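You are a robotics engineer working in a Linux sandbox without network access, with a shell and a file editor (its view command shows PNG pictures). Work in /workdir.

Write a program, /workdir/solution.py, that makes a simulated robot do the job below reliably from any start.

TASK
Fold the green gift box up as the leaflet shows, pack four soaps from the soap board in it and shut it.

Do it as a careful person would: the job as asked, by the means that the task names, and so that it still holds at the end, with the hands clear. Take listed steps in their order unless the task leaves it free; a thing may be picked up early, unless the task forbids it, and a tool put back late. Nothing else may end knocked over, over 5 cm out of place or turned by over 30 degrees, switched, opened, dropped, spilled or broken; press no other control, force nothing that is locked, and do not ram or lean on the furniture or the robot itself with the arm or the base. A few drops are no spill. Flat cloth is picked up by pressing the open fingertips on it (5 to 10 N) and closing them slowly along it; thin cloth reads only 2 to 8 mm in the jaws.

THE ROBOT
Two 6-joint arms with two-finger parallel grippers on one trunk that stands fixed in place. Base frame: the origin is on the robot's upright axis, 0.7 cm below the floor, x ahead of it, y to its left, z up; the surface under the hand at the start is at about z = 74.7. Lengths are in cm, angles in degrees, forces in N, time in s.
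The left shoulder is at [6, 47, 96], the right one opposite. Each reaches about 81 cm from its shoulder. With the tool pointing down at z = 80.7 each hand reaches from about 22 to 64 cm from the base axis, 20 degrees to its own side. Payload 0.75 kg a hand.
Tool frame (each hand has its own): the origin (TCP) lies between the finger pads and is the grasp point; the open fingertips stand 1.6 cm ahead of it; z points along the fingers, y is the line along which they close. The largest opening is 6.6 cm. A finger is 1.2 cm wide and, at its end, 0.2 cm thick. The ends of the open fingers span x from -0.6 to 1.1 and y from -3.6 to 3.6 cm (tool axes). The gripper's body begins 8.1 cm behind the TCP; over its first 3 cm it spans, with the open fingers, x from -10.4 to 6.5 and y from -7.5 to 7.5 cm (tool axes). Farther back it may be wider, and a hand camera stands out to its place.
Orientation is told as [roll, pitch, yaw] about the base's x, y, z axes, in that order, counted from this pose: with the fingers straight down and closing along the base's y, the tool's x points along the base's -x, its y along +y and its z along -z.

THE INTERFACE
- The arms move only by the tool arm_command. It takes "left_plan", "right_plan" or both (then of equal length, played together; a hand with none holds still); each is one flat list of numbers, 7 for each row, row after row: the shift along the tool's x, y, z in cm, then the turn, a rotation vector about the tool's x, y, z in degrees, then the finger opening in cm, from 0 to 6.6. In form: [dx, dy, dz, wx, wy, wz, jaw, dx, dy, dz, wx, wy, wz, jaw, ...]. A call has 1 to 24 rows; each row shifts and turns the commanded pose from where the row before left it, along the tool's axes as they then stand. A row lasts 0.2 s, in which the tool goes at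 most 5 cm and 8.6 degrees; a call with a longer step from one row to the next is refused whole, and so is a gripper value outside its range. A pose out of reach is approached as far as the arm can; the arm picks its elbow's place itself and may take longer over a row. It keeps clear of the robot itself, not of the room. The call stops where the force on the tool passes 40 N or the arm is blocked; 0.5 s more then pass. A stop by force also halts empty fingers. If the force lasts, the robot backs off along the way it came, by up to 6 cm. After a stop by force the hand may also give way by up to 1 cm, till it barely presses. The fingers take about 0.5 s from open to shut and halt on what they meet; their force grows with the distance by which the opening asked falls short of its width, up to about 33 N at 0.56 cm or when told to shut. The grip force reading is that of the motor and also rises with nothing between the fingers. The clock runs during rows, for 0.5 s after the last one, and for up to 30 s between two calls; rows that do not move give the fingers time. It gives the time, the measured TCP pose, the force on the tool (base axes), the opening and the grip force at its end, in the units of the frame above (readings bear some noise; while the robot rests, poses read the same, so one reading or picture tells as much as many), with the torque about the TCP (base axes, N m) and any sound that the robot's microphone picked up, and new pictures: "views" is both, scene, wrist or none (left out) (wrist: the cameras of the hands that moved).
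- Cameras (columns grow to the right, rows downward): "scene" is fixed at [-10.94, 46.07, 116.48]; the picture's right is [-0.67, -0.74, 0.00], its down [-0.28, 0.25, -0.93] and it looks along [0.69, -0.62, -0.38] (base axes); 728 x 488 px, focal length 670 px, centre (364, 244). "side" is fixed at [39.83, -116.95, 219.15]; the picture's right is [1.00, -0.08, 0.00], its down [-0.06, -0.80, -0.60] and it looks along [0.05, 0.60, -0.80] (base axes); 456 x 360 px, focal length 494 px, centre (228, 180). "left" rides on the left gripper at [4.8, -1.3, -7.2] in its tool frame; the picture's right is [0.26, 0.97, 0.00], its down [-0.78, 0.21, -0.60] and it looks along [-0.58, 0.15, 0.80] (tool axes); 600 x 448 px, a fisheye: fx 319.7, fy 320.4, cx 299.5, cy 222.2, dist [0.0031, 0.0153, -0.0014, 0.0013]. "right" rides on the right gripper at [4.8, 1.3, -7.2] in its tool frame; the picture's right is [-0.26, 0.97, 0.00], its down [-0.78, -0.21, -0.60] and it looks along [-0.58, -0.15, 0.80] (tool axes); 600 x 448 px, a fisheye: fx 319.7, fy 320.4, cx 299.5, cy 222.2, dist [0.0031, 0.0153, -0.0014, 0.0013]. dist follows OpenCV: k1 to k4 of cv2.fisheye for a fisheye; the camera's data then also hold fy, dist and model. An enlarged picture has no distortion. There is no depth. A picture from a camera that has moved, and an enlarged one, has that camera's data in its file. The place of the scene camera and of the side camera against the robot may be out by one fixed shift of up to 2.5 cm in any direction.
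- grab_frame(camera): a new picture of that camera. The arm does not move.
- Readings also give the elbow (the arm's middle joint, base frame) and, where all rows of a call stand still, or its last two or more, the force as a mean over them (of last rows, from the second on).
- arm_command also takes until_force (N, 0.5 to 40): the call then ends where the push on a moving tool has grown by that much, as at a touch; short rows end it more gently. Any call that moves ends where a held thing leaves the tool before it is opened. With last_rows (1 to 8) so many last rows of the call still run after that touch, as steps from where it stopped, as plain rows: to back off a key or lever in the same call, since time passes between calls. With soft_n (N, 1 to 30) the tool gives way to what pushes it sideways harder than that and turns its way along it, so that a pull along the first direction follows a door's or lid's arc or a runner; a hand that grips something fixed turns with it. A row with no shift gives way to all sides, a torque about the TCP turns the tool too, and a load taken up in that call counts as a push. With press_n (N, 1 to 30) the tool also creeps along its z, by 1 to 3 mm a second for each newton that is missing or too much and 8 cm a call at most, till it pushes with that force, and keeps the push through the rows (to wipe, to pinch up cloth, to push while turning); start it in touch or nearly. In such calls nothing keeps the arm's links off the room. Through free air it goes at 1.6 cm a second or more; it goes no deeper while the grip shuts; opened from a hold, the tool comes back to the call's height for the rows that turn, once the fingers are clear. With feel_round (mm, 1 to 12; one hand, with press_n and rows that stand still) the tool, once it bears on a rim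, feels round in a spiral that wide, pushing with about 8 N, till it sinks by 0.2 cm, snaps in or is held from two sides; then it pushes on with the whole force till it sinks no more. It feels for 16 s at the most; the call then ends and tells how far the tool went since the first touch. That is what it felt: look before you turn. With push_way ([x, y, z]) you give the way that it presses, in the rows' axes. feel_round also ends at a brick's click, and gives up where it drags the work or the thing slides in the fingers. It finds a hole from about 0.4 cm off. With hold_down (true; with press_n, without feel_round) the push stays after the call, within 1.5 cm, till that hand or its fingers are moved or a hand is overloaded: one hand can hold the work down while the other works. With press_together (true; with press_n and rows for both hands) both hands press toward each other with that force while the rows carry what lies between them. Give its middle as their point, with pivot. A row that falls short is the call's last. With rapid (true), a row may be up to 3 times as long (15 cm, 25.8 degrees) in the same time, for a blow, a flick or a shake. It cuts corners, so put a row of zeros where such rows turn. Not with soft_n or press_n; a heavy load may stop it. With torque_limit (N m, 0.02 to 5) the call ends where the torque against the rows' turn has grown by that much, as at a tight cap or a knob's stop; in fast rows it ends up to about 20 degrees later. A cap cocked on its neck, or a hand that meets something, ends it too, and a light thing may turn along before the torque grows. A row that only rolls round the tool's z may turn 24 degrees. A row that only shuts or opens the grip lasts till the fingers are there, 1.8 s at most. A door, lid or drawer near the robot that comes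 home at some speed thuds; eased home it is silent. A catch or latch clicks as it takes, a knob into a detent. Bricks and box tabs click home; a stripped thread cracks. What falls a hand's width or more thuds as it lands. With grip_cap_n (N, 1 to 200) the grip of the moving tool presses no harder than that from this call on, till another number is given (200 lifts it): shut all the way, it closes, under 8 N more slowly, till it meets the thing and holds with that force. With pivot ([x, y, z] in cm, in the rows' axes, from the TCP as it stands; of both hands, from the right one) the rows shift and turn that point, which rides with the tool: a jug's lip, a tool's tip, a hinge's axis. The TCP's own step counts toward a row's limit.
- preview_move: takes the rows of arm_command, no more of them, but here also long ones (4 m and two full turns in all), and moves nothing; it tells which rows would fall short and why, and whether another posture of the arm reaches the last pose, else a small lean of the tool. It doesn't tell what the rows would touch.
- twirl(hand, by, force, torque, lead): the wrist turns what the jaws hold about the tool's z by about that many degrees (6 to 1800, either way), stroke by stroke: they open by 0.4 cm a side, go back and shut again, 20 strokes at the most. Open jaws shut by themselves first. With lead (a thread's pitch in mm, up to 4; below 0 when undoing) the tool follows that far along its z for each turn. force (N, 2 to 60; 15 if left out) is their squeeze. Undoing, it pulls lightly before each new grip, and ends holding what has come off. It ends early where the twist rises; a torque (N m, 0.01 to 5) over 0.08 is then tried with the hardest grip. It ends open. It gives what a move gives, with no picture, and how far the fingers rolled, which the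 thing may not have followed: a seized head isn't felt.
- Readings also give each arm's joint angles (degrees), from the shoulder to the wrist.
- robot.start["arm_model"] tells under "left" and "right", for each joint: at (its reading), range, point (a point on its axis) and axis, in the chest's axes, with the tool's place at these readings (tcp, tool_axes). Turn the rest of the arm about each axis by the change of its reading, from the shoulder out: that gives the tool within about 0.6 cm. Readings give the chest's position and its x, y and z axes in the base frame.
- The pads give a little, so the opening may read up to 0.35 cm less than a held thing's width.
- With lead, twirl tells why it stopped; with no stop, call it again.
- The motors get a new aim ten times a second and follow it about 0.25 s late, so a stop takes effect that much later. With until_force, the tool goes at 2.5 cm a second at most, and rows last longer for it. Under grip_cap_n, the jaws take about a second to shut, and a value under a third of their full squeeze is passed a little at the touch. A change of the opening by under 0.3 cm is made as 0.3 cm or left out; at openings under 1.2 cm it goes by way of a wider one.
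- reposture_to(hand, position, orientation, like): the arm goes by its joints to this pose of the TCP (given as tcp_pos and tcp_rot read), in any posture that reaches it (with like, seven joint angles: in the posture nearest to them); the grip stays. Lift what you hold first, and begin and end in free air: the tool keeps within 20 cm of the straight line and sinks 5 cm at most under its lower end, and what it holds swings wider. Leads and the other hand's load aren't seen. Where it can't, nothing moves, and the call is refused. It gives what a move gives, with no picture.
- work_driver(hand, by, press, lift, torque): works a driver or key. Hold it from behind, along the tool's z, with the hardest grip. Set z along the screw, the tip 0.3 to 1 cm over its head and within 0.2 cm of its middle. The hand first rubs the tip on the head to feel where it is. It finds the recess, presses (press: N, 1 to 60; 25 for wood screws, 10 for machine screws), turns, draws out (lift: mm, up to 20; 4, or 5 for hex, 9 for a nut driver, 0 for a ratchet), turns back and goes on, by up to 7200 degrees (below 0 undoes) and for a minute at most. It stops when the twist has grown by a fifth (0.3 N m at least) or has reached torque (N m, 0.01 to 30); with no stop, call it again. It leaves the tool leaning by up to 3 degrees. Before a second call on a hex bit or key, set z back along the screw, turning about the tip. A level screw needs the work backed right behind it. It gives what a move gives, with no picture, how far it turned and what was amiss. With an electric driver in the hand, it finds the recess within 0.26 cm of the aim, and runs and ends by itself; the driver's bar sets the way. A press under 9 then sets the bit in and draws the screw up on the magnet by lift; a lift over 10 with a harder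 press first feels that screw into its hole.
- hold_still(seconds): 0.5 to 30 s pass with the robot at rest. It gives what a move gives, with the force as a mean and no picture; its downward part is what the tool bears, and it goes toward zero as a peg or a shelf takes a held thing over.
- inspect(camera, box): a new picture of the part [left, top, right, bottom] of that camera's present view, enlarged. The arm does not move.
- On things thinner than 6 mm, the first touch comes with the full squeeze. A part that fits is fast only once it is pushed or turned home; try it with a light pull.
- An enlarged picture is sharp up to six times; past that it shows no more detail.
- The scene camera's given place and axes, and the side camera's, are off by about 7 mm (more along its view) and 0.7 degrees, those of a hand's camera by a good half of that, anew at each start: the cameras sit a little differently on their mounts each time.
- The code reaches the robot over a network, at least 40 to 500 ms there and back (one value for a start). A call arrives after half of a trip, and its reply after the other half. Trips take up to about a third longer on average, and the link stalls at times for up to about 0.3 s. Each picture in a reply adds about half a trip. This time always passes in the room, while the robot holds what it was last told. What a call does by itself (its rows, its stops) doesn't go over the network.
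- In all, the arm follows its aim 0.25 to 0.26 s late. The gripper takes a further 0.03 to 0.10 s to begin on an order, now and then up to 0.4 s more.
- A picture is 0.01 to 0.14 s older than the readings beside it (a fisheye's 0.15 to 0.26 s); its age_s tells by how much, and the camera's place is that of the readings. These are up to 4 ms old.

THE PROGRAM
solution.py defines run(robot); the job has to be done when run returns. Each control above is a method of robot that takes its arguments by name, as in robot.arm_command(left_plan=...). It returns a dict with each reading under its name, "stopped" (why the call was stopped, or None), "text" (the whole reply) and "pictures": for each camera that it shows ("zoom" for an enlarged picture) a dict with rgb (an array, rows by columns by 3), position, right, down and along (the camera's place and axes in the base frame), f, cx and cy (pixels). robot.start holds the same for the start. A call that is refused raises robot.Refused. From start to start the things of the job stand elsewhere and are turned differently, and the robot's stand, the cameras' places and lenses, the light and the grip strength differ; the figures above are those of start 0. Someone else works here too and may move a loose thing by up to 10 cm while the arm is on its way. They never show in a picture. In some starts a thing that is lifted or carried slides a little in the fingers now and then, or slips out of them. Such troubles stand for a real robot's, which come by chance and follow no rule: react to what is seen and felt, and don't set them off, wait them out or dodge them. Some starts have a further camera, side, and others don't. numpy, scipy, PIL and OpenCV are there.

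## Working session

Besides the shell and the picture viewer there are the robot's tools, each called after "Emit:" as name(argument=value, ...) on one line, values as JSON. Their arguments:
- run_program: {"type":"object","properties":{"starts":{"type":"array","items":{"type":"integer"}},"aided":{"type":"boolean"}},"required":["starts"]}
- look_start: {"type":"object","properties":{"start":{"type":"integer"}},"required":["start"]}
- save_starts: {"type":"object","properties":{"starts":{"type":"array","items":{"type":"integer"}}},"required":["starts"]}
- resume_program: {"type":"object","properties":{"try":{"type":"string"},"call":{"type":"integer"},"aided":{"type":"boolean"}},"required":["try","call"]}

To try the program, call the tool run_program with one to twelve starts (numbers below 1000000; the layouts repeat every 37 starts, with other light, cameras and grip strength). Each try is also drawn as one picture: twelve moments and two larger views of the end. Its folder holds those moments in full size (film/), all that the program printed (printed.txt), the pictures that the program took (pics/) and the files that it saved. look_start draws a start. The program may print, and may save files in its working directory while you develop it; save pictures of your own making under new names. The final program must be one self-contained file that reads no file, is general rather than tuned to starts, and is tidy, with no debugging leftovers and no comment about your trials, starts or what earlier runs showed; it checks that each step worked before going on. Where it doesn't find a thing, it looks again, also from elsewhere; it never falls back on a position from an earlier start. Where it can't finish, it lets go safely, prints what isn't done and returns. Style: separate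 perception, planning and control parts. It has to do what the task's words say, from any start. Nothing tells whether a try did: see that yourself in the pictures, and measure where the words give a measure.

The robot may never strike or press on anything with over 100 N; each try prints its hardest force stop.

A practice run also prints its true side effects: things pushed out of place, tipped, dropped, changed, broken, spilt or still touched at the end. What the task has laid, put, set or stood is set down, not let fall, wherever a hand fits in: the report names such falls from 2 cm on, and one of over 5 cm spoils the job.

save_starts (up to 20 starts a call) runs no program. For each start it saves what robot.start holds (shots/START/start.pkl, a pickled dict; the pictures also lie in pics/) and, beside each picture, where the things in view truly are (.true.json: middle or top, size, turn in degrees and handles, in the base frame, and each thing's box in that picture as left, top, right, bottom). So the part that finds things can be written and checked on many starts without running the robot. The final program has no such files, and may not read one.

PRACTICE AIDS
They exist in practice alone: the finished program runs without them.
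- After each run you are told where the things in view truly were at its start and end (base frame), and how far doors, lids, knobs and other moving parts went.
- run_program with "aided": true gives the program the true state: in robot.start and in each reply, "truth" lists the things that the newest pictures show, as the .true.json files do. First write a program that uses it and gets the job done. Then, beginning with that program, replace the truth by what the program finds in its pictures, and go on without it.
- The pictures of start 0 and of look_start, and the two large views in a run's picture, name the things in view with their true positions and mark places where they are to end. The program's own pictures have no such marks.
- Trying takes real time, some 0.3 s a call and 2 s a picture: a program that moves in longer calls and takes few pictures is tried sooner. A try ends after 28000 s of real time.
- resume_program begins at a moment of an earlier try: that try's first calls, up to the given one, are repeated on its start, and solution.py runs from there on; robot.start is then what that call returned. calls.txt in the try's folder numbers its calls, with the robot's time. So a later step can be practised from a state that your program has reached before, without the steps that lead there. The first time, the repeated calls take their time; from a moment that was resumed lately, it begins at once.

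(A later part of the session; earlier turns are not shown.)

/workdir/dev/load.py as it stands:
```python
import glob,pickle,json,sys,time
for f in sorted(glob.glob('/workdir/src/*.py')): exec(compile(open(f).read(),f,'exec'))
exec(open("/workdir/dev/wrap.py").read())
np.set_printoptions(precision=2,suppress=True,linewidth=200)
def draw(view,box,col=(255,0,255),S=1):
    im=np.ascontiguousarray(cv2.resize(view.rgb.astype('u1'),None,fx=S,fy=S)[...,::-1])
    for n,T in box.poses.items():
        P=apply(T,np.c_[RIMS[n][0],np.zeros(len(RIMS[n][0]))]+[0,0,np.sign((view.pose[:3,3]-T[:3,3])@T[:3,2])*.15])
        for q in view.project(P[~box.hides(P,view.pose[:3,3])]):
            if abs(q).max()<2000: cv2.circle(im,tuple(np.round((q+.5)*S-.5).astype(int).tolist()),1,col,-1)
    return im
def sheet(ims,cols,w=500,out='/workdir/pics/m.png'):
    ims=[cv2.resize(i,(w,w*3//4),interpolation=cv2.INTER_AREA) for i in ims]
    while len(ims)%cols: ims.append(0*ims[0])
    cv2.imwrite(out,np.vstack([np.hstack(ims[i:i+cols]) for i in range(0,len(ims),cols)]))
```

```bash
cd /workdir && sed -n 118,370p src/30_vision.py; cat dev/look.py; grep -n "e--=" runs/103_start105/log.txt | head -12 | cut -c1-150
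```

```text
# ======================================================================================
# Perception: the box
# ======================================================================================

def best_match(votes, margin, points, layers, turns):
    """Where, in cells from the margin, and at which turn points gather most votes, each in its layer; and the mean vote."""
    rows, columns = np.subtract(votes.shape[:2], 2 * margin)
    best = None, None, -np.inf
    for yaw in turns:
        offsets = np.round(points @ turn(EZ * yaw).T).astype(int) + margin
        score = sum(votes[x:x + rows, y:y + columns, layer] for (x, y, _), layer in zip(offsets, layers)) / len(points)
        if score.max() > best[2]:
            best = np.array(np.unravel_index(score.argmax(), score.shape)), yaw, score.max()
    return best


def search_box(views, box, centre, span, turns):
    """The place within a span of a centre at which the box covers most green, and its score."""
    points = box.placed(np.eye(4)).surface(2.5)
    levels, level_of = np.unique(np.round(points[:, 2] / 1.5), return_inverse=True)
    cells = np.arange(-span - 38, span + 39.0)
    grid = np.stack(np.meshgrid(cells, cells, levels * 1.5, indexing="ij"), -1) + centre
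    votes, seen = np.zeros(grid.shape[:3]), np.full(grid.shape[:3], 0.3)
    for view in views:
        rgb = view.colours(view.project(grid))
        votes += np.where(is_green(rgb), 1.0, -0.3) * ~is_dark(rgb)
        seen += ~is_dark(rgb)
    cell, yaw, score = best_match(votes / seen, 38, points, level_of, turns)
    return box.placed(flat_pose(*(cell - span + centre[:2]), yaw, centre[2])), score


RIMS = {name: panel.rim(0.5) for name, panel in PANELS.items()}
RIM_CREASES = np.vstack([np.tile([c in lineage(name) for c in CREASES], (len(RIMS[name][0]), 1)) for name in PANELS])


def find_steps(view, pixels, ways, reach):
    """How far along each way from each pixel the green ends, where it clearly does."""
    along = np.arange(-reach - 2.5, reach + 2.6, 0.5)
    rgb = view.colours(pixels[:, None] + ways[:, None] * along[:, None])
    green, excess = is_green(rgb), rgb[..., 1] - rgb[..., 0]
    beyond = rgb[:, 10:]
    plain = ~green[:, 10:] & (~is_dark(beyond) | (beyond[..., 0] > 1.35 * beyond[..., 2] + 3))
    drop = (excess[:, 4:-6] - excess[:, 6:-4]) * (green[:, :-10] & plain)
    along = along[5:-5]
    peak = np.clip((drop * (1 - 0.5 * np.abs(along) / reach)).argmax(1), 1, len(along) - 2)
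    before, at, after = (drop[np.arange(len(peak)), peak + k] for k in (-1, 0, 1))
    found = (at > 3) & (at >= np.maximum(before, after)) & (np.minimum(before, after) > 0)
    return along[peak] + 0.25 * (before - after) / np.minimum(before - 2 * at + after, -1e-6), found


def find_edges(view, box, reach, wanted):
    """The wanted rim points near which the view shows an edge: index, place, miss (pixels) and its slope."""
    eye = view.pose[:3, 3]
    points, outward, tangents = [], [], []
    for name, T in box.poses.items():
        places, normals = RIMS[name]
        face = np.sign((eye - T[:3, 3]) @ T[:3, 2]) * CARD / 2
        points.append(apply(T, np.c_[places, np.full(len(places), face)]))
        outward.append(normals @ T[:3, :2].T)
        tangents.append(np.cross(T[:3, 2], outward[-1]))
    points, outward, tangents = (np.vstack(a)[wanted] for a in (points, outward, tangents))
    pixels = view.project(points)
    motion = np.stack([view.project(points + 0.01 * e) - pixels for e in np.eye(3)], -1) / 0.01
    ways = unit(np.einsum("nij,nj->ni", motion, tangents))[:, ::-1] * [1, -1]
    slopes = np.einsum("ni,nij->nj", ways, motion)
    facing = (slopes * outward).sum(1)
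    ways, slopes = ways * np.sign(facing)[:, None], slopes * np.sign(facing)[:, None]
    misses, found = find_steps(view, pixels, ways, reach)
    found &= view.shows(pixels) & (np.abs(facing) > 1.5) & ~box.hides(points, eye)
    return np.flatnonzero(wanted)[found], points[found], misses[found], slopes[found]


def box_sensitivity(box, index, points, slopes):
    """How the misses of rim points change with the box's place, its yaw and its creases."""
    pivots = [(box.frame[:3, 3], EZ)]
    pivots += [(apply(box.poses[c], PANELS[c].pivot), box.poses[c][:3, :3] @ PANELS[c].axis) for c in CREASES]
    turning = np.radians(np.array([np.cross(points - pivot, slopes) @ axis for pivot, axis in pivots]).T)
    turning[:, 1:] *= RIM_CREASES[index]
    return np.c_[slopes, turning]


def rims_beyond(creases):
    return RIM_CREASES[:, [c in creases for c in CREASES]].any(1)


def fit_box(views, box, reaches, loose=None, ignored=(), height_doubt=1e-3):
    """Fit the box's edges and the cameras' corrections to the views.

    loose tells by how many degrees creases may be off; panels beyond the ignored creases
    are left out. Gives the box and the number of edge points that agree with it.
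    """
    cameras = list({id(v.camera): v.camera for v in views}.values())
    first = np.r_[box.frame[:3, 3], yaw_of(box.frame), [box.folds[c] for c in CREASES]]
    doubt = np.r_[1.5, 1.5, height_doubt, 6, [(loose or {}).get(c, 1e-3) for c in CREASES]]
    count = len(first)
    state = np.r_[first, np.ravel([c.correction for c in cameras])]
    first = np.r_[first, np.ravel([c.usual for c in cameras])]
    doubt = np.r_[doubt, np.ravel([c.doubt for c in cameras])]
    for reach in reaches:
        normal, pull, support = np.diag(doubt ** -2.0), (first - state) / doubt ** 2, 0
        for view in views:
            scale = reach if view.camera.arm else max(2.5, reach / 2)
            index, points, misses, slopes = find_edges(view, box, scale, ~rims_beyond(ignored))
            J = np.zeros((len(misses), len(state)))
            J[:, :count] = box_sensitivity(box, index, points, slopes)
            J[:, count + 12 * cameras.index(view.camera) + np.arange(12)] = view.sensitivity(points, slopes)
            weights = 1 / (1 + (4 * misses / scale) ** 2) ** 1.5 / (0.3 * scale) ** 2
            normal += J.T @ (J * weights[:, None])
            pull += J.T @ (misses * weights)
            support += int((np.abs(misses) < 1.5).sum())
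        state = state + np.linalg.solve(normal, pull)
        box = Box(flat_pose(*state[:2], state[3], state[2]), dict(zip(CREASES, state[4:count])))
        for camera, correction in zip(cameras, state[count:].reshape(-1, 12)):
            camera.correct(correction)
    return box, support


OUTLINES = {name: panel.outline(1.5) for name, panel in PANELS.items()}


def silhouette(view, box, names=PANELS):
    mask = np.zeros(view.size[::-1], np.uint8)
    for name in names:
        pixels = np.clip(view.project(apply(box.poses[name], OUTLINES[name])), -5000, 5000)
        cv2.fillPoly(mask, [np.round(pixels * 8).astype(np.int32)], 1, shift=3)
    return mask > 0


def green_votes(view):
    """1 where a view shows card, -1 for the table, -0.7 for other things and 0 where the robot may hide card."""
    image, patch = view.image, np.ones((5, 5), np.uint8)
    green = cv2.morphologyEx(is_green(image).astype(np.uint8), cv2.MORPH_CLOSE, patch)
    hidden = cv2.dilate(is_dark(image).astype(np.uint8), patch)
    return np.select([green > 0, hidden > 0, shows_wood(view)], [1, 0, -1], -0.7)


def cut_edge_shown(view, box, name):
    """How many rim points of a panel a view shows end on: as the brown of the cut, with green on either side."""
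    eye, T, (places, normals) = view.pose[:3, 3], box.poses[name], RIMS[name]
    points, outward = places @ T[:3, :2].T + T[:3, 3], normals @ T[:3, :2].T
    rgb = view.colours(view.project(points[:, None] + np.outer([0, -0.5, 0.5], T[:3, 2])))
    brown = ((unit(eye - points) * outward).sum(1) > 0.6) & (rgb[:, 0, 0] > rgb[:, 0, 1])
    return (is_green(rgb[brown, 1:]).mean(1) ** 2) @ ~box.hides((points + 0.2 * outward)[brown], eye)


def read_crease(votes, box, spans, crease, partner=None):
    """The box with that angle of one crease at which silhouette and edges agree best with the views.

    A partner is a parallel crease farther out that opens as much as this one closes.
    """
    moving = [name for name in PANELS if crease in lineage(name)]
    pivot, axis = apply(box.poses[crease], PANELS[crease].pivot), box.poses[crease][:3, :3] @ PANELS[crease].axis
    guesses = [box.folded({crease: angle}) for angle in np.arange(spans[crease][0], spans[crease][1] + 1, 2.0)]
    if partner:
        both = box.folds[crease] + box.folds[partner]
        guesses = [guess.folded({partner: np.clip(both - guess.folds[crease], *spans[partner])}) for guess in guesses]
    scores = np.array([-abs(guess.folds[crease] - box.folds[crease]) / 20 for guess in guesses])
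    for view, vote in votes.items():
        vote, scale = vote * ~silhouette(view, box, set(PANELS) - set(moving)), view.scale(pivot)
        for i, guess in enumerate(guesses):
            edges = find_edges(view, guess, max(1.5, 0.2 * scale), rims_beyond([crease]))[1]
            scores[i] += vote[silhouette(view, guess, moving)].sum() / scale ** 2
            scores[i] += 0.3 * (length(np.cross(edges - pivot, axis)) > 0.5).sum()
            scores[i] += 2 * sum(cut_edge_shown(view, guess, name) for name in moving)
    return guesses[scores.argmax()]


def agreement(votes, box):
    """How much the box's silhouettes and the patches of card that they touch have in common."""
    common, either = 0, 100
    for view, vote in votes.items():
        mask, patches = silhouette(view, box), ndimage.label(vote > 0)[0]
        touched = np.isin(patches, np.unique(patches[mask])) & (vote > 0)
        common += (touched & mask).sum()
        either += (touched | mask & (vote == -1)).sum()
    return common / either


def disagrees(view, box):
    seen = green_votes(view)[silhouette(view, box)]
    return (seen == -1).sum() > 0.08 * (seen != 0).sum() + 300


Sighting = namedtuple("Sighting", "support agreement box corrections")


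def refine_box(votes, guess, leading, changed, fast):
    """Fit a guess to the views, and its place first of all to the leading ones."""
    loose = {c: 2.5 for c in CREASES if c in changed or (guess.folds[c] > 4 and c not in ("top", *fast))}
    singles = [(crease,) for crease in changed]
    pairs = [pair for pair in (("back", "lid"), ("front", "inner")) if set(pair) <= set(changed)]
    for _ in range(3):
        before = guess.frame
        guess, _ = fit_box(leading, guess, (30, 18, 10, 6), ignored=changed)
        for creases in singles + (pairs + singles) * (len(singles) > 1):
            guess = read_crease(votes, guess, changed, *creases)
        guess, support = fit_box(list(votes), guess, (8, 5, 3, 3), loose)
        if separation(before, guess.frame)[0] < 0.3:
            break
    found = Sighting(support, agreement(votes, guess), guess, {view.camera: view.camera.correction for view in votes})
    for camera in found.corrections:
        camera.correct(camera.usual)
    return found


def track_box(views, box, changed, fast):
    """Find the box again, or None. changed gives the range of each crease whose angle is open; the fast ones are known."""
    votes = {view: green_votes(view) for view in views}
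    fixed = [view for view in views if not view.camera.arm]
    found = [refine_box(votes, box, leading, changed, fast) for leading in (views, fixed)]
    if min(one.agreement for one in found) < 0.96 or separation(found[0].box.frame, found[1].box.frame)[0] > 0.5:
        halfway = box.folded({crease: np.mean(span) for crease, span in changed.items()})
        guesses = [search_box(views, guess, box.frame[:3, 3], 16, yaw_of(box.frame) + np.arange(-100, 101, 4))[0]
                   for guess in (box, halfway)] + [halfway]
        found += [refine_box(votes, guess, views, changed, fast) for guess in guesses[:3 if changed else 1]]
    best = max(found, key=lambda one: one.support * max(0, one.agreement - 0.85))
    if best.support < 25 or best.agreement < 0.9:
        return None
    for camera, correction in best.corrections.items():
        camera.correct(correction)
    return best.box


def aim_camera(view, blank, most=50):
    """Shift a fixed camera across its view until the blank's silhouette covers most card."""
    votes = np.pad(green_votes(view), most).astype(np.float32)
    scores = cv2.matchTemplate(votes, silhouette(view, blank).astype(np.float32), cv2.TM_CCORR).T.ravel()
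    offsets = np.array(list(product(range(-most, most + 1), repeat=2)))
    offset = offsets[np.argmax(scores - 5 * length(offsets))] / view.scale(blank.frame[:3, 3])
    view.camera.correct(view.camera.correction - np.pad(offset, (0, 10)))


def find_blank(views, centre, span):
    """Find the flat blank and calibrate the cameras on it, or None. Its edges tell which way round it lies."""
    def calibrate(guess):
        for view in views:
            view.camera.correct(view.camera.usual)
        guess, _ = fit_box(views, guess, (50, 40, 30, 20), height_doubt=1.0)
        for view in views:
            if not view.camera.arm:
                aim_camera(view, guess)
        return fit_box(views, guess, (20, 12, 8, 4, 3, 3), height_doubt=1.0)

    for _ in range(2):
        one, score = search_box(views, Box(np.eye(4)), centre, span, np.arange(0, 360, 4.0))
        balance_colours(views, one)
    if score < 0.5:
        return None
    other, _ = search_box(views, one, one.frame[:3, 3], 18, yaw_of(one.frame) + np.arange(168, 193, 4))
    return calibrate(max(one, other, key=lambda guess: calibrate(guess)[1]))[0]


exec(open('/workdir/dev/load.py').read())
# python3 dev/look.py RUN N [N..] [-o] [-w400]
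d=glob.glob('/workdir/runs/%s*'%sys.argv[1])[0];ims=[];w=500
for n in sys.argv[2:]:
    if n[:2]=='-w': w=int(n[2:])
    if n[0]=='-': continue
    V,before,box,F,folds=undump(d+'/look%04d.pkl'%int(n))
    ims+=[draw(v,box) if '-o' in sys.argv else np.ascontiguousarray(v.rgb.astype('u1')[...,::-1]) for v in V]
sheet(ims,min(3,len(ims)),w)
96:  136 r at [-8.5 -3.1  0.6] e [-0.3 -0.1  0.2] F [-3  0 15] gap 0.78 /0.9 4.3 s-=135 e--=-1 e-+=-1 B=[ 49.2 -24.5   2.1]
100:LOOK 143 [ 50.  -24.3   2.5] [-0.  -0.  -0.2] s-=74(75) e--=-1(-1) e-+=1(-1) 11s
120:  165 r at [-5.8  0.2  1.4] e [-0.4  0.2  1. ] F [-17  -2  32] gap 1.67 /0.9 14.8 s-=145 e--=-17 e-+=-17 B=[ 44.3 -32.    2.6]
121:  167 r at [-7.1  0.2  2.6] e [0.3 0.2 0.3] F [11  3  6] gap 6.54 /6.6 0.0 s-=93 e--=-33 e-+=-33 B=[ 44.8 -32.    2.3]
124:LOOK 172 [ 45.1 -31.9   2.8] [-0.   0.  -0.3] s-=92(93) e--=1(-33) e-+=-29(-33) 9s
128:LOOK 176 [ 45.1 -31.9   2.8] [-0.   0.  -0.3] e--=1(-33) 1s
137:LOOK 187 [ 45.  -31.9   2.5] [-0.  -0.  -0.3] e--=1(-33) s+=0(0) 1s
141:LOOK 191 [ 45.1 -31.8   2.5] [-0.   0.  -0.3] e--=1(-33) 1s
150:LOOK 202 [ 44.7 -32.    2.4] [-0.  0.  0.] e--=1(-33) s+=21(21) 2s
154:LOOK 206 [ 44.7 -32.    2.4] [-0.  0.  0.] e--=1(-33) 1s
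163:LOOK 217 [ 44.  -32.1   2.7] [-0.   0.  -0.1] e--=1(-33) s+=33(33) 4s
167:LOOK 221 [ 44.  -32.1   2.7] [-0.   0.  -0.1] e--=1(-33) 1s
```

```bash
cd /workdir && ls && wc -l src/* && cat src/70_job.py
```

```text
__pycache__
a.sh
b.sh
d.sh
dev
e.sh
f.sh
g.sh
geo0.py
h.sh
j.sh
l.sh
m.sh
mk.sh
mont.py
old
p.sh
pics
r.sh
rect0.py
runs
s.sh
shots
solution.py
src
start0
summ.py
t.sh
top0.py
z.sh
   185 src/10_geometry.py
   129 src/20_box.py
   370 src/30_vision.py
    94 src/35_table.py
   105 src/37_soaps.py
   144 src/40_room.py
   277 src/45_strokes.py
   269 src/47_planner.py
   107 src/48_plans.py
   107 src/50_arm.py
   132 src/60_driver.py
   215 src/65_cell.py
   311 src/70_job.py
  2445 total
# ======================================================================================
# The job
# ======================================================================================

class Job:
    """The steps of the leaflet, each repeated until the cameras show that it has worked."""

    def __init__(self, robot):
        self.cell = Cell(robot)
        self.driver = self.cell.driver
        self.slots, self.loose, self.served, self.idle_rounds = [], [], set(), 0

    @property
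    def folds(self):
        return self.cell.box.folds

    def steps(self):
        """What there is to do, in its order: a description, a method and its arguments."""
        return [("find the blank", self.survey),
                ("raise the sides", self.raise_sides),
                ("fold the ears in", self.fold_ears),
                ("crease the inner wall", self.bend, "inner", 72, 24, 18),
                ("roll the front wall over and lock it", self.lock_front),
                ("crease the lid's flap", self.bend, "flap", 114, 48, 35),
                *[("fold the lid's wings", self.bend, ("wing", s), 176, 89, 84) for s in (1, -1)],
                ("raise the back wall", self.fold_back),
                ("pack the soaps", self.pack),
                ("shut the lid", self.shut_lid)]

    def achieve(self, done, plans, act, attempts):
        """Plan and act until a condition holds."""
        for _ in range(attempts):
            try:
                if done():
                    return
                act(*self.cell.prepare(plans(self.cell.box)))
            except Upset as upset:
                if isinstance(upset, Moved) and not self.cell.unsure:
                    self.cell.let_go()
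                else:
                    self.cell.recover()
        if not done():
            raise Failed("it did not work")

    def work_crease(self, name, wanted, least, plans, act):
        """Bring a crease to the least angle that will do, and then twice try for the one wanted."""
        for goal, attempts in ((least, 20), (wanted, 2), (least, 3)):
            with suppress(Failed):
                self.achieve(lambda: self.folds[name] >= goal, plans, act, attempts)
        if self.folds[name] < least:
            raise Failed("the card does not stay folded")

    def survey(self):
        for _ in range(3):
            with suppress(Upset):
                return self.cell.survey()
        raise GiveUp("it is not to be seen")

    def hold(self, move, force=None):
        """Pin the card down; gives the phases that let it go."""
        phases = self.cell.begin(move)
        self.driver.play(move.hand, phases[:2])
        if force:
            self.driver.bear_down(move.hand, force)
        return phases[2:]

    def bend(self, name, top, wanted, least):
        def act(move):
            phases, angle = self.cell.begin(move), self.folds[name]
            self.cell.expect(name, angle + 18 if angle < 28 else wanted + 4, max(0, angle - 12), min(112, 35 + 2.5 * angle))
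            for panel in PANELS.values():
                if panel.parent == name and angle > 40:
                    self.cell.expect(panel.name, self.folds[panel.name], -45, 12)
            self.cell.finish(move.hand, phases)
            self.cell.look(move.hand)

        self.work_crease(name, wanted, least, lambda box: bend_plans(box, name, top), act)

    def handiest_first(self, names, plans, *more):
        """Creases whose order is free, one by one: first those that can be worked where the box lies."""
        def awkward(name):
            return self.cell.planner.choose(plans(self.cell.box, name, *more), self.cell.box.frame)[0] <= 1

        while names:
            yield names.pop(names.index(min(names, key=awkward)))

    def raise_sides(self):
        for name in self.handiest_first([("side", 1), ("side", -1)], bend_plans, 172):
            self.bend(name, 172, 83, 72)

    def fold_ears(self):
        for name in self.handiest_first(list(product(["ear"], (-1, 1), (-1, 1))), ear_plans):
            self.fold_ear(name)

    def fold_ear(self, name, wanted=81):
        def act(holder, swing):
            release = self.hold(holder, 10)
            phases = self.cell.begin(swing)
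            self.cell.expect(name, 86, -45, 110)
            self.cell.finish(swing.hand, phases)
            self.cell.finish(holder.hand, release)
            self.cell.look(*HANDS)

        self.work_crease(name, wanted, 70, lambda box: ear_plans(box, name), act)

    def roll_over(self, holder, roll):
        """Raise the front wall against the holder and turn the inner wall over; gives the phases that let go."""
        cell, driver = self.cell, self.driver
        release = self.hold(holder, 22)
        rolling = cell.begin(roll)
        driver.play(roll.hand, rolling[:1])
        driver.accompany(roll.hand, rolling[1], pushing(cell.arms[holder.hand].way, 6 * cell.box.frame[:3, 1]))
        if cell.arms[roll.hand].height_above_way() > 1.3:
            raise Upset("the finger has slipped off the inner wall")
        driver.bear_down(holder.hand, 21)
        cell.box = cell.box.folded({crease: max(angle, self.folds[crease]) for crease, angle in RAISED.items()})
        cell.expect("front", 83, 66, 94)
        cell.look(*HANDS)
        rolling = cell.phases(roll)
        driver.play(roll.hand, rolling[2:3])
        cell.box = cell.box.folded(ROLLED)
        cell.finish(holder.hand, release)
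        if cell.arms[roll.hand].height_above_way() > 1.2:
            raise Upset("the inner wall has not turned over")
        return rolling[3:]

    def latch(self, holder, roll, squeeze, press):
        """Roll the front wall, close its two layers and push on its ridge until both tabs click home."""
        cell, driver = self.cell, self.driver
        enough = driver.clicks + 2
        try:
            release = self.roll_over(holder, roll)
            squeezing = cell.begin(squeeze)
            driver.play(squeeze.hand, squeezing[:2])
            cell.finish(roll.hand, release)
            release, inward = self.hold(press, 20), pose(None, -0.6 * cell.box.frame[:3, 1])
            driver.accompany(squeeze.hand, squeezing[2], moved(inward, cell.arms[press.hand].way))
            cell.box = cell.box.folded(LOCKED)
            for force in (24, 27, 30, 32, 32, 32):
                if driver.clicks < enough:
                    driver.bear_down(press.hand, force)
                    driver.pinch(squeeze.hand, 1.08 if force > 24 else WIDE)
            cell.finish(press.hand, placed_phases(inward, release))
            cell.finish(squeeze.hand, squeezing[3:])
        finally:
            if driver.clicks < enough:
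                for crease, angle in SPRUNG.items():
                    cell.expect(crease, angle, 0, 96)
        cell.look(*HANDS)

    def lock_front(self):
        for s in (1, -1):
            self.fold_ear(("ear", s, 1), 74)
        self.achieve(lambda: sum(self.folds[crease] for crease in SPRUNG) > 245, front_plans, self.latch, 7)
        self.cell.box, self.cell.fast = self.cell.box.folded(LOCKED), tuple(LOCKED)

    def fold_back(self):
        def start(holder, raising):
            release = self.hold(holder, 18)
            phases = self.cell.begin(raising)
            self.cell.expect("back", 14, 0, 45)
            self.cell.finish(raising.hand, phases)
            self.cell.finish(holder.hand, release)
            self.cell.look(*HANDS)

        def push(holder, pusher):
            release = self.hold(holder, 18)
            phases = self.cell.begin(pusher, pinned=True)
            self.cell.expect("back", 45, 9, 75)
            self.cell.expect("lid", 2, -6, 24)
            self.cell.finish(pusher.hand, phases)
            self.cell.finish(holder.hand, release)
            self.cell.look(*HANDS)

        self.achieve(lambda: self.folds["back"] > 8, raise_plans, start, 4)
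        self.achieve(lambda: self.folds["back"] > 34, back_plans, push, 3)

    def pick_up(self, soap, hand, choice):
        """Take a soap; gives the frame at which it lay."""
        cell, phases = self.cell, grasp(soap, **choice)
        cell.park(other_hand(hand))
        cell.travel(hand, moved(soap.frame, phases[0].ways[0]))
        soap = cell.see_soap(hand, soap, 3)
        cell.engaged.append(hand)
        self.driver.play(hand, placed_phases(soap.frame, phases[:1]))
        soap = cell.see_soap(hand, soap, 1.5)
        phases, arm = placed_phases(soap.frame, phases), cell.arms[hand]
        for phase in phases[1:4]:
            self.driver.play(hand, [phase])
            if arm.force[2] > 7 and arm.pose[2, 3] > phases[3].ways[0].pose[2, 3] + 1:
                raise Upset("a finger has come down on something")
        if not -0.6 < arm.gap - soap.size[1] < (1.1 if "skew" in choice else 0.6):
            raise Upset("the soap is not held as it should be")
        self.driver.carrying = True
        self.driver.play(hand, phases[4:])
        return soap.frame

    def put_down(self, soap, hand, choice):
        *_, (held,), (above,) = (phase.ways for phase in placed_phases(soap.frame, grasp(soap, **choice)))
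        self.cell.travel(hand, above)
        self.driver.move(hand, [raised(held, 2.5), held, held, held], 1)
        if self.cell.arms[hand].height_above_way() > 1.3:
            self.driver.move(hand, [above], 1.5)
            raise Upset("something is in the soap's way")
        self.driver.carrying = False
        loose = held._replace(jaw=soap.size[1] + 0.85)
        self.cell.finish(hand, [Phase([loose]), Phase([raised(loose, CARRY)], 1, touching=False)])

    def carry(self, soap, carry, into_box):
        """Take a soap to a place, or back if something is amiss; gives it as it then lies."""
        cell, (hand, place, choice), before = self.cell, carry, self.cell.box.frame
        origin = self.pick_up(soap, hand, choice)
        try:
            if into_box:
                cell.travel(hand, moved(place, grasp(soap, **choice)[-1].ways[-1]))
                cell.look_again(hand)
            soap = soap.placed(cell.box.frame @ inverse(before) @ place)
            self.put_down(soap, hand, choice)
        except Upset:
            if self.driver.carrying:
                self.put_down(soap.placed(origin), hand, choice)
            raise
        return soap

    def pack(self):
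        def done():
            self.slots, self.loose = sort_soaps(self.cell.look_for_soaps(), self.cell.box, self.served)
            return not self.slots

        def act(*_):
            packed = 0
            for k, (soap, slot) in enumerate(zip(self.loose, self.slots)):
                vacated = [s.frame for s in self.loose[:k] if separation(s.frame, self.cell.box.frame)[0] > 15]
                carries = self.cell.planner.carries(soap, slot, self.cell.box, self.loose[k + 1:], vacated)
                for carry in carries:
                    soap = self.carry(soap, carry, carry is carries[-1])
                if carries:
                    self.served.add(slot)
                    packed += 1
            if not packed:
                self.idle_rounds += 1
            if self.idle_rounds > 2:
                raise GiveUp("no soap is in sight and within reach")

        self.achieve(done, packing_plans, act, 12)

    def tuck_lid(self, holder, push, cup, curl, tuck, press):
        """Bring the lid over, lead its flap in behind the front wall and press it down."""
        cell, driver = self.cell, self.driver
        release = self.hold(holder, 15)
        if self.folds["lid"] < 16:
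            phases = cell.begin(push, pinned=True)
            cell.expect("back", 45, 20, 90)
            cell.expect("lid", 24, 0, 60)
            cell.finish(push.hand, phases)
            cell.look_pinned(push.hand)
        try:
            cupping = cell.begin(cup, pinned=True)
            driver.play(cup.hand, cupping[:2])
            cell.box = cell.box.folded(HALF_SHUT)
            cell.expect("lid", 61, 40, 76)
            cell.finish(holder.hand, release)
            cell.finish(curl.hand, cell.begin(curl))
            cell.expect("lid", 59, 40, 76)
            cell.expect("flap", 64, 30, 80)
            tucking = cell.begin(tuck)
            driver.play(tuck.hand, tucking[:2])
            driver.follow({tuck.hand: tucking[2].ways, cup.hand: cupping[2].ways}, 0.4)
            caught = cell.arms[tuck.hand].height_above_way() > 1.2
            cell.finish(tuck.hand, tucking[3:])
            if caught:
                raise Upset("the flap has caught on the front wall")
            driver.play(cup.hand, cupping[3:4])
            cell.box = cell.box.folded(SHUT)
            release = self.hold(press)
            driver.wait(8)
            cell.finish(cup.hand, cupping[4:])
            cell.park(cup.hand)
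            cell.finish(press.hand, release)
        finally:
            for crease, least in (("back", 25), ("lid", 9), ("flap", 20)):
                cell.expect(crease, 88, least, 93)
        cell.let_go()
        cell.look_around()

    def shut_lid(self):
        def press_home(press):
            release = self.hold(press)
            self.driver.wait(15)
            self.cell.finish(press.hand, release)
            self.cell.expect("lid", 88, 50, 93)
            self.cell.look_around()

        def closure():
            return self.folds["back"] + self.folds["lid"]

        self.achieve(lambda: closure() > 160, lid_plans, self.tuck_lid, 5)
        self.achieve(lambda: closure() > 168, closing_plans, press_home, 3)


def run(robot):
    job = Job(robot)
    steps = job.steps()
    try:
        while steps:
            steps[0][1](*steps[0][2:])
            steps.pop(0)
    except (GiveUp, Upset, robot.Refused) as reason:
        print(f"Could not {steps[0][0]}: {reason}. Not done: {', '.join(dict.fromkeys(step[0] for step in steps))}.")
    if job.cell.planner:
        job.cell.let_go()
```

```bash
cd /workdir && cat src/65_cell.py && cat dev/ed.py && cat b.sh j.sh s.sh
```

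```text
# ======================================================================================
# Control: looking, getting about and bringing the box within reach
# ======================================================================================

class GiveUp(Exception):
    """The job cannot be finished."""


class Failed(GiveUp):
    """A step has been tried and has not worked."""


class Moved(Upset):
    """The box has been found elsewhere than the plan had it."""


OVERHEAD = 106
OVERVIEWS = [(32, 40, 30), (32, 30, 0), (30, 28, -70), (34, 12, -20), (28, 12, 80)]
WORK_AREA = np.array(list(product(range(20, 65, 2), range(-45, 46, 2), (75,))))


def overhead(hand, x=30, y=46, yaw=0):
    s = OUTWARD[hand]
    return Way(pose(turn(EZ * s * yaw) @ DOWN, (x, s * y, OVERHEAD)), WIDE)


class Cell:
    """The robot, with what it knows of the table and the box."""

    def __init__(self, robot):
        self.driver = Driver(robot)
        self.arms = self.driver.arms
        self.box = self.room = self.planner = None
        self.unsure, self.fast = {}, ()
        self.engaged = []

    def fixed_views(self):
        return [self.driver.view(name) for name in self.driver.cameras if name not in HANDS]

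    def view_from(self, hand, ways):
        self.driver.move(hand, ways, 4, touching=False)
        return self.driver.view(hand)

    def overview(self):
        """Views of the whole table: from both hands high above it, and from each fixed camera when the arms hide least."""
        views, fixed = [], []
        for hand in HANDS:
            views += [self.view_from(hand, [overhead(hand, *place)]) for place in OVERVIEWS]
            fixed.append(self.fixed_views())
            self.driver.move(hand, [overhead(hand)], 4, touching=False)
        return views + [min(same, key=lambda view: is_dark(view.colours(view.project(WORK_AREA))).sum())
                        for same in zip(self.fixed_views(), *fixed)]

    def views_of(self, targets, *wishes):
        """Views of some points from all round, by both hands."""
        views = []
        for hand in HANDS:
            for T in self.planner.vantages(hand, self.driver.cameras[hand].mount, self.card(), targets, *wishes):
                views.append(self.view_from(hand, self.route(hand, Way(T, WIDE))))
            self.park(hand)
        return views

    def chart(self, views):
        table, (top, heights) = self.box.frame[2, 3] - CARD / 2, map_table(views, self.box)
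        for soap in find_soaps(views, Room(table, top, heights), self.box):
            heights = with_soap(heights, soap)
        self.room = Room(table, top, heights)
        self.planner = Planner(self.room, {hand: arm.kin for hand, arm in self.arms.items()})

    def survey(self):
        """Find the blank, calibrate cameras and arms on it and map the table."""
        for hand in sorted(HANDS, key=lambda hand: -abs(self.arms[hand].pose[1, 3])):
            x, y, _ = self.arms[hand].pose[:3, 3]
            self.driver.move(hand, [overhead(hand, min(x, 34), y * OUTWARD[hand]), overhead(hand)], 4, touching=False)
        views = self.views = self.overview()
        self.box = find_blank(views, (45, 0, 74.5), 45)
        if self.box is None:
            raise Upset("no blank in sight")
        self.chart(views)
        views += self.views_of(apply(self.box.frame, list(product((-8, 0, 8), (-24, -12, 0, 12), (0,)))), (15, 33), 9, 10)
        views += self.fixed_views()
        blank = find_blank(views, self.box.frame[:3, 3], 12)
        if blank is None or sum(disagrees(view, blank) for view in views) > 1:
            raise Upset("the blank has been moved")
        self.box = blank
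        self.chart(views)
        for camera in self.driver.cameras.values():
            camera.settle()

    def card(self):
        """Points wherever there may be card."""
        guesses = [{c: low + (high - low) * t for c, (low, high) in self.unsure.items()} for t in np.linspace(0, 1, 9)]
        return np.vstack([self.box.surface(1.5), *[self.box.folded(folds).surface(2.5) for folds in guesses if folds]])

    def route(self, hand, goal):
        other = self.arms[other_hand(hand)]
        things = np.vstack([self.card(), hand_skin(other.way), thickened(other.kin.skeleton(other.joints), 5)])
        return self.planner.route(hand, self.arms[hand].way, goal, things)

    def travel(self, hand, goal):
        self.driver.move(hand, self.route(hand, goal), 4, touching=False)

    def park(self, hand):
        if hand not in self.engaged and separation(self.arms[hand].pose, overhead(hand).pose)[0] > 3:
            self.travel(hand, overhead(hand))

    def expect(self, crease, likely, low, high):
        """Note the angles at which a crease may be found at the next look."""
        self.box = self.box.folded({crease: likely})
        self.unsure[crease] = low, high

    def look(self, *hands, more=()):
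        """Find the box again, by the fixed cameras and those of these hands."""
        box = track_box([*more, *self.fixed_views(), *map(self.driver.view, hands)], self.box, self.unsure, self.fast)
        if box is None:
            raise Upset("the box is not as expected")
        self.box, self.unsure = box, {}

    def look_again(self, hand):
        """Make sure that the box still lies where the plan has it."""
        before = self.box.frame
        self.look(hand)
        if np.dot(separation(before, self.box.frame), [1, 0.25]) > 2.5:
            raise Moved

    def look_pinned(self, hand):
        """Read the creases of a box that the other hand holds in its place; the arms may hide most of it."""
        frame = self.box.frame
        with suppress(Upset):
            self.look(hand)
        self.box, self.unsure = self.box.placed(frame), {}

    def look_around(self):
        self.look(more=self.views_of(self.box.surface(6), (24, 36), 20, 3))

    def look_for_soaps(self):
        self.let_go()
        views = self.overview() + self.views_of(apply(self.box.frame, [EZ]), (22, 30), 16, 2, 0.93)
        self.look(more=views[-2:])
        return find_soaps(views, self.room, self.box)

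    def see_soap(self, hand, soap, most):
        """A soap as a hand's camera finds it from close above, no farther than this from where it was."""
        seen, evidence = fit_soap(soap_votes_beside([self.driver.view(hand)], self.box), soap)
        if evidence < 0.21 or np.dot(separation(seen.frame, soap.frame), [1, 0.1]) > most:
            raise Upset("a soap is not where it should be")
        return seen

    def let_go(self):
        while self.engaged:
            self.driver.back_off(self.engaged.pop())
        for hand in sorted(HANDS, key=lambda hand: -self.arms[hand].pose[2, 3]):
            with suppress(Upset):
                self.park(hand)

    def recover(self):
        """Let go of everything and find the box anew."""
        for attempt in range(4):
            self.let_go()
            if attempt:
                self.unsure = {**{c: (max(0, a - 45), a + 30) for c, a in self.box.folds.items() if a > 4}, **self.unsure}
            with suppress(Upset):
                return self.look_around()
        raise GiveUp("the box cannot be made out")

    def phases(self, move):
        return placed_phases(self.box.frame, move.stroke(self.box.placed(np.eye(4)), **move.choice))

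    def begin(self, move, pinned=False):
        """Bring a hand to a stroke's start, look again from there unless the box is pinned, and give the stroke's phases."""
        self.park(other_hand(move.hand))
        self.travel(move.hand, self.phases(move)[0].ways[0])
        if not pinned:
            self.look_again(move.hand)
        self.engaged.append(move.hand)
        return self.phases(move)

    def finish(self, hand, phases):
        """Play the last phases of a stroke."""
        self.driver.play(hand, phases)
        self.engaged.remove(hand)

    def prepare(self, plans):
        """The moves of the best of the plans; the box is first slid to where one of them fits."""
        for attempt in range(9):
            value, moves = self.planner.choose(plans, self.box.frame)
            if value > 1 - attempt / 9:
                return moves
            if not any(best > value + 0.3 and len(path) > 1 and self.slide(path)
                       for best, path in self.planner.stations(plans, self.box)):
                break
        value, moves = self.planner.choose(plans, self.box.frame)
        if value <= 0:
            raise GiveUp("the hands have no room")
        return moves

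    def slide(self, path):
        """Slide the box along the start of a path, if the hands can."""
        moves, frames = self.planner.leg(self.box, path, drag_plans(self.box))
        if not moves:
            return False
        endings = {}
        for move in moves:
            phases = self.begin(move)
            self.driver.play(move.hand, phases[:2])
            endings[move.hand] = phases[2:]
        motions = [frame @ inverse(frames[0]) for frame in frames]
        self.driver.follow({hand: dragging(self.arms[hand].way, motions) for hand in endings}, 0.8)
        self.box = self.box.placed(motions[-1] @ self.box.frame)
        for hand, phases in endings.items():
            self.finish(hand, placed_phases(motions[-1], phases))
        self.look(*endings)
        return True


import glob
def sub(f,*pairs):
    f=(glob.glob('/workdir/src/%s*'%f) or ['/workdir/'+f])[0];s=open(f).read()
    for a,b in zip(pairs[::2],pairs[1::2]):
        if isinstance(a,tuple):
            i=s.index(a[0]);j=s.index(a[1],i+1) if a[1] else len(s);s=s[:i]+b+s[j:]
        else:
            assert s.count(a)==1,(f,a,s.count(a));s=s.replace(a,b)
    open(f,'w').write(s)
#!/bin/bash
# ./b.sh dev/t_x.py : dev build;  ./b.sh : final build
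cd /workdir; if [ $# -gt 0 ]; then cat src/*.py dev/wrap.py "$@" > solution.py; else cat src/*.py > solution.py; fi; python3 -m py_compile solution.py && python3 -c "import solution"
#!/bin/bash
# ./j.sh LAST [run call]
cd /workdir; if [ -n "$2" ]; then R="('$2',$3)"; else R=None; fi; echo "LAST,RESUME,KEEP=$1,$R,1" > /tmp/cfg.py; ./b.sh dev/t_job.py /tmp/cfg.py $4
#!/bin/bash
# ./s.sh run : one compact line of events a start
cd /workdir; python3 - $1 <<'P'
import glob,re,sys,itertools
for d in sorted(glob.glob('runs/%s*'%sys.argv[1]),key=lambda d:int(d.split('start')[1])):
    o=[];L=open(d+'/log.txt').read().split('\n')
    for i,l in enumerate(L):
        w=l.split()
        if l.startswith('STEP'): o.append(f'|{w[1]}@{w[2]}')
        elif l.startswith('RECOVER'): o.append(f'R{w[1]}:'+''.join(x[0] for x in l.split(': ')[-1].split()[1:]))
        elif l.startswith('SLIDE'): o.append('~')
        elif l.startswith('FAILED'): o.append(f'FAILED{w[1]} '+[x for x in L[i:] if re.match(r'[\w<>.]+(Error|Up|Upset|Refused|Failed|Moved)',x)][0].split('.')[-1][:70])
        elif l.startswith('END'): o.append('END'+w[1]+' '+' '.join(L[i-1].split(']')[-1].split()[:-1]))
        elif '!!' in l and 'thud' in l: o.append('thud'+w[0])
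    print(d.split('start')[1]+':',' '.join(o).replace(' ~','~').replace(' |','|'))
P
```

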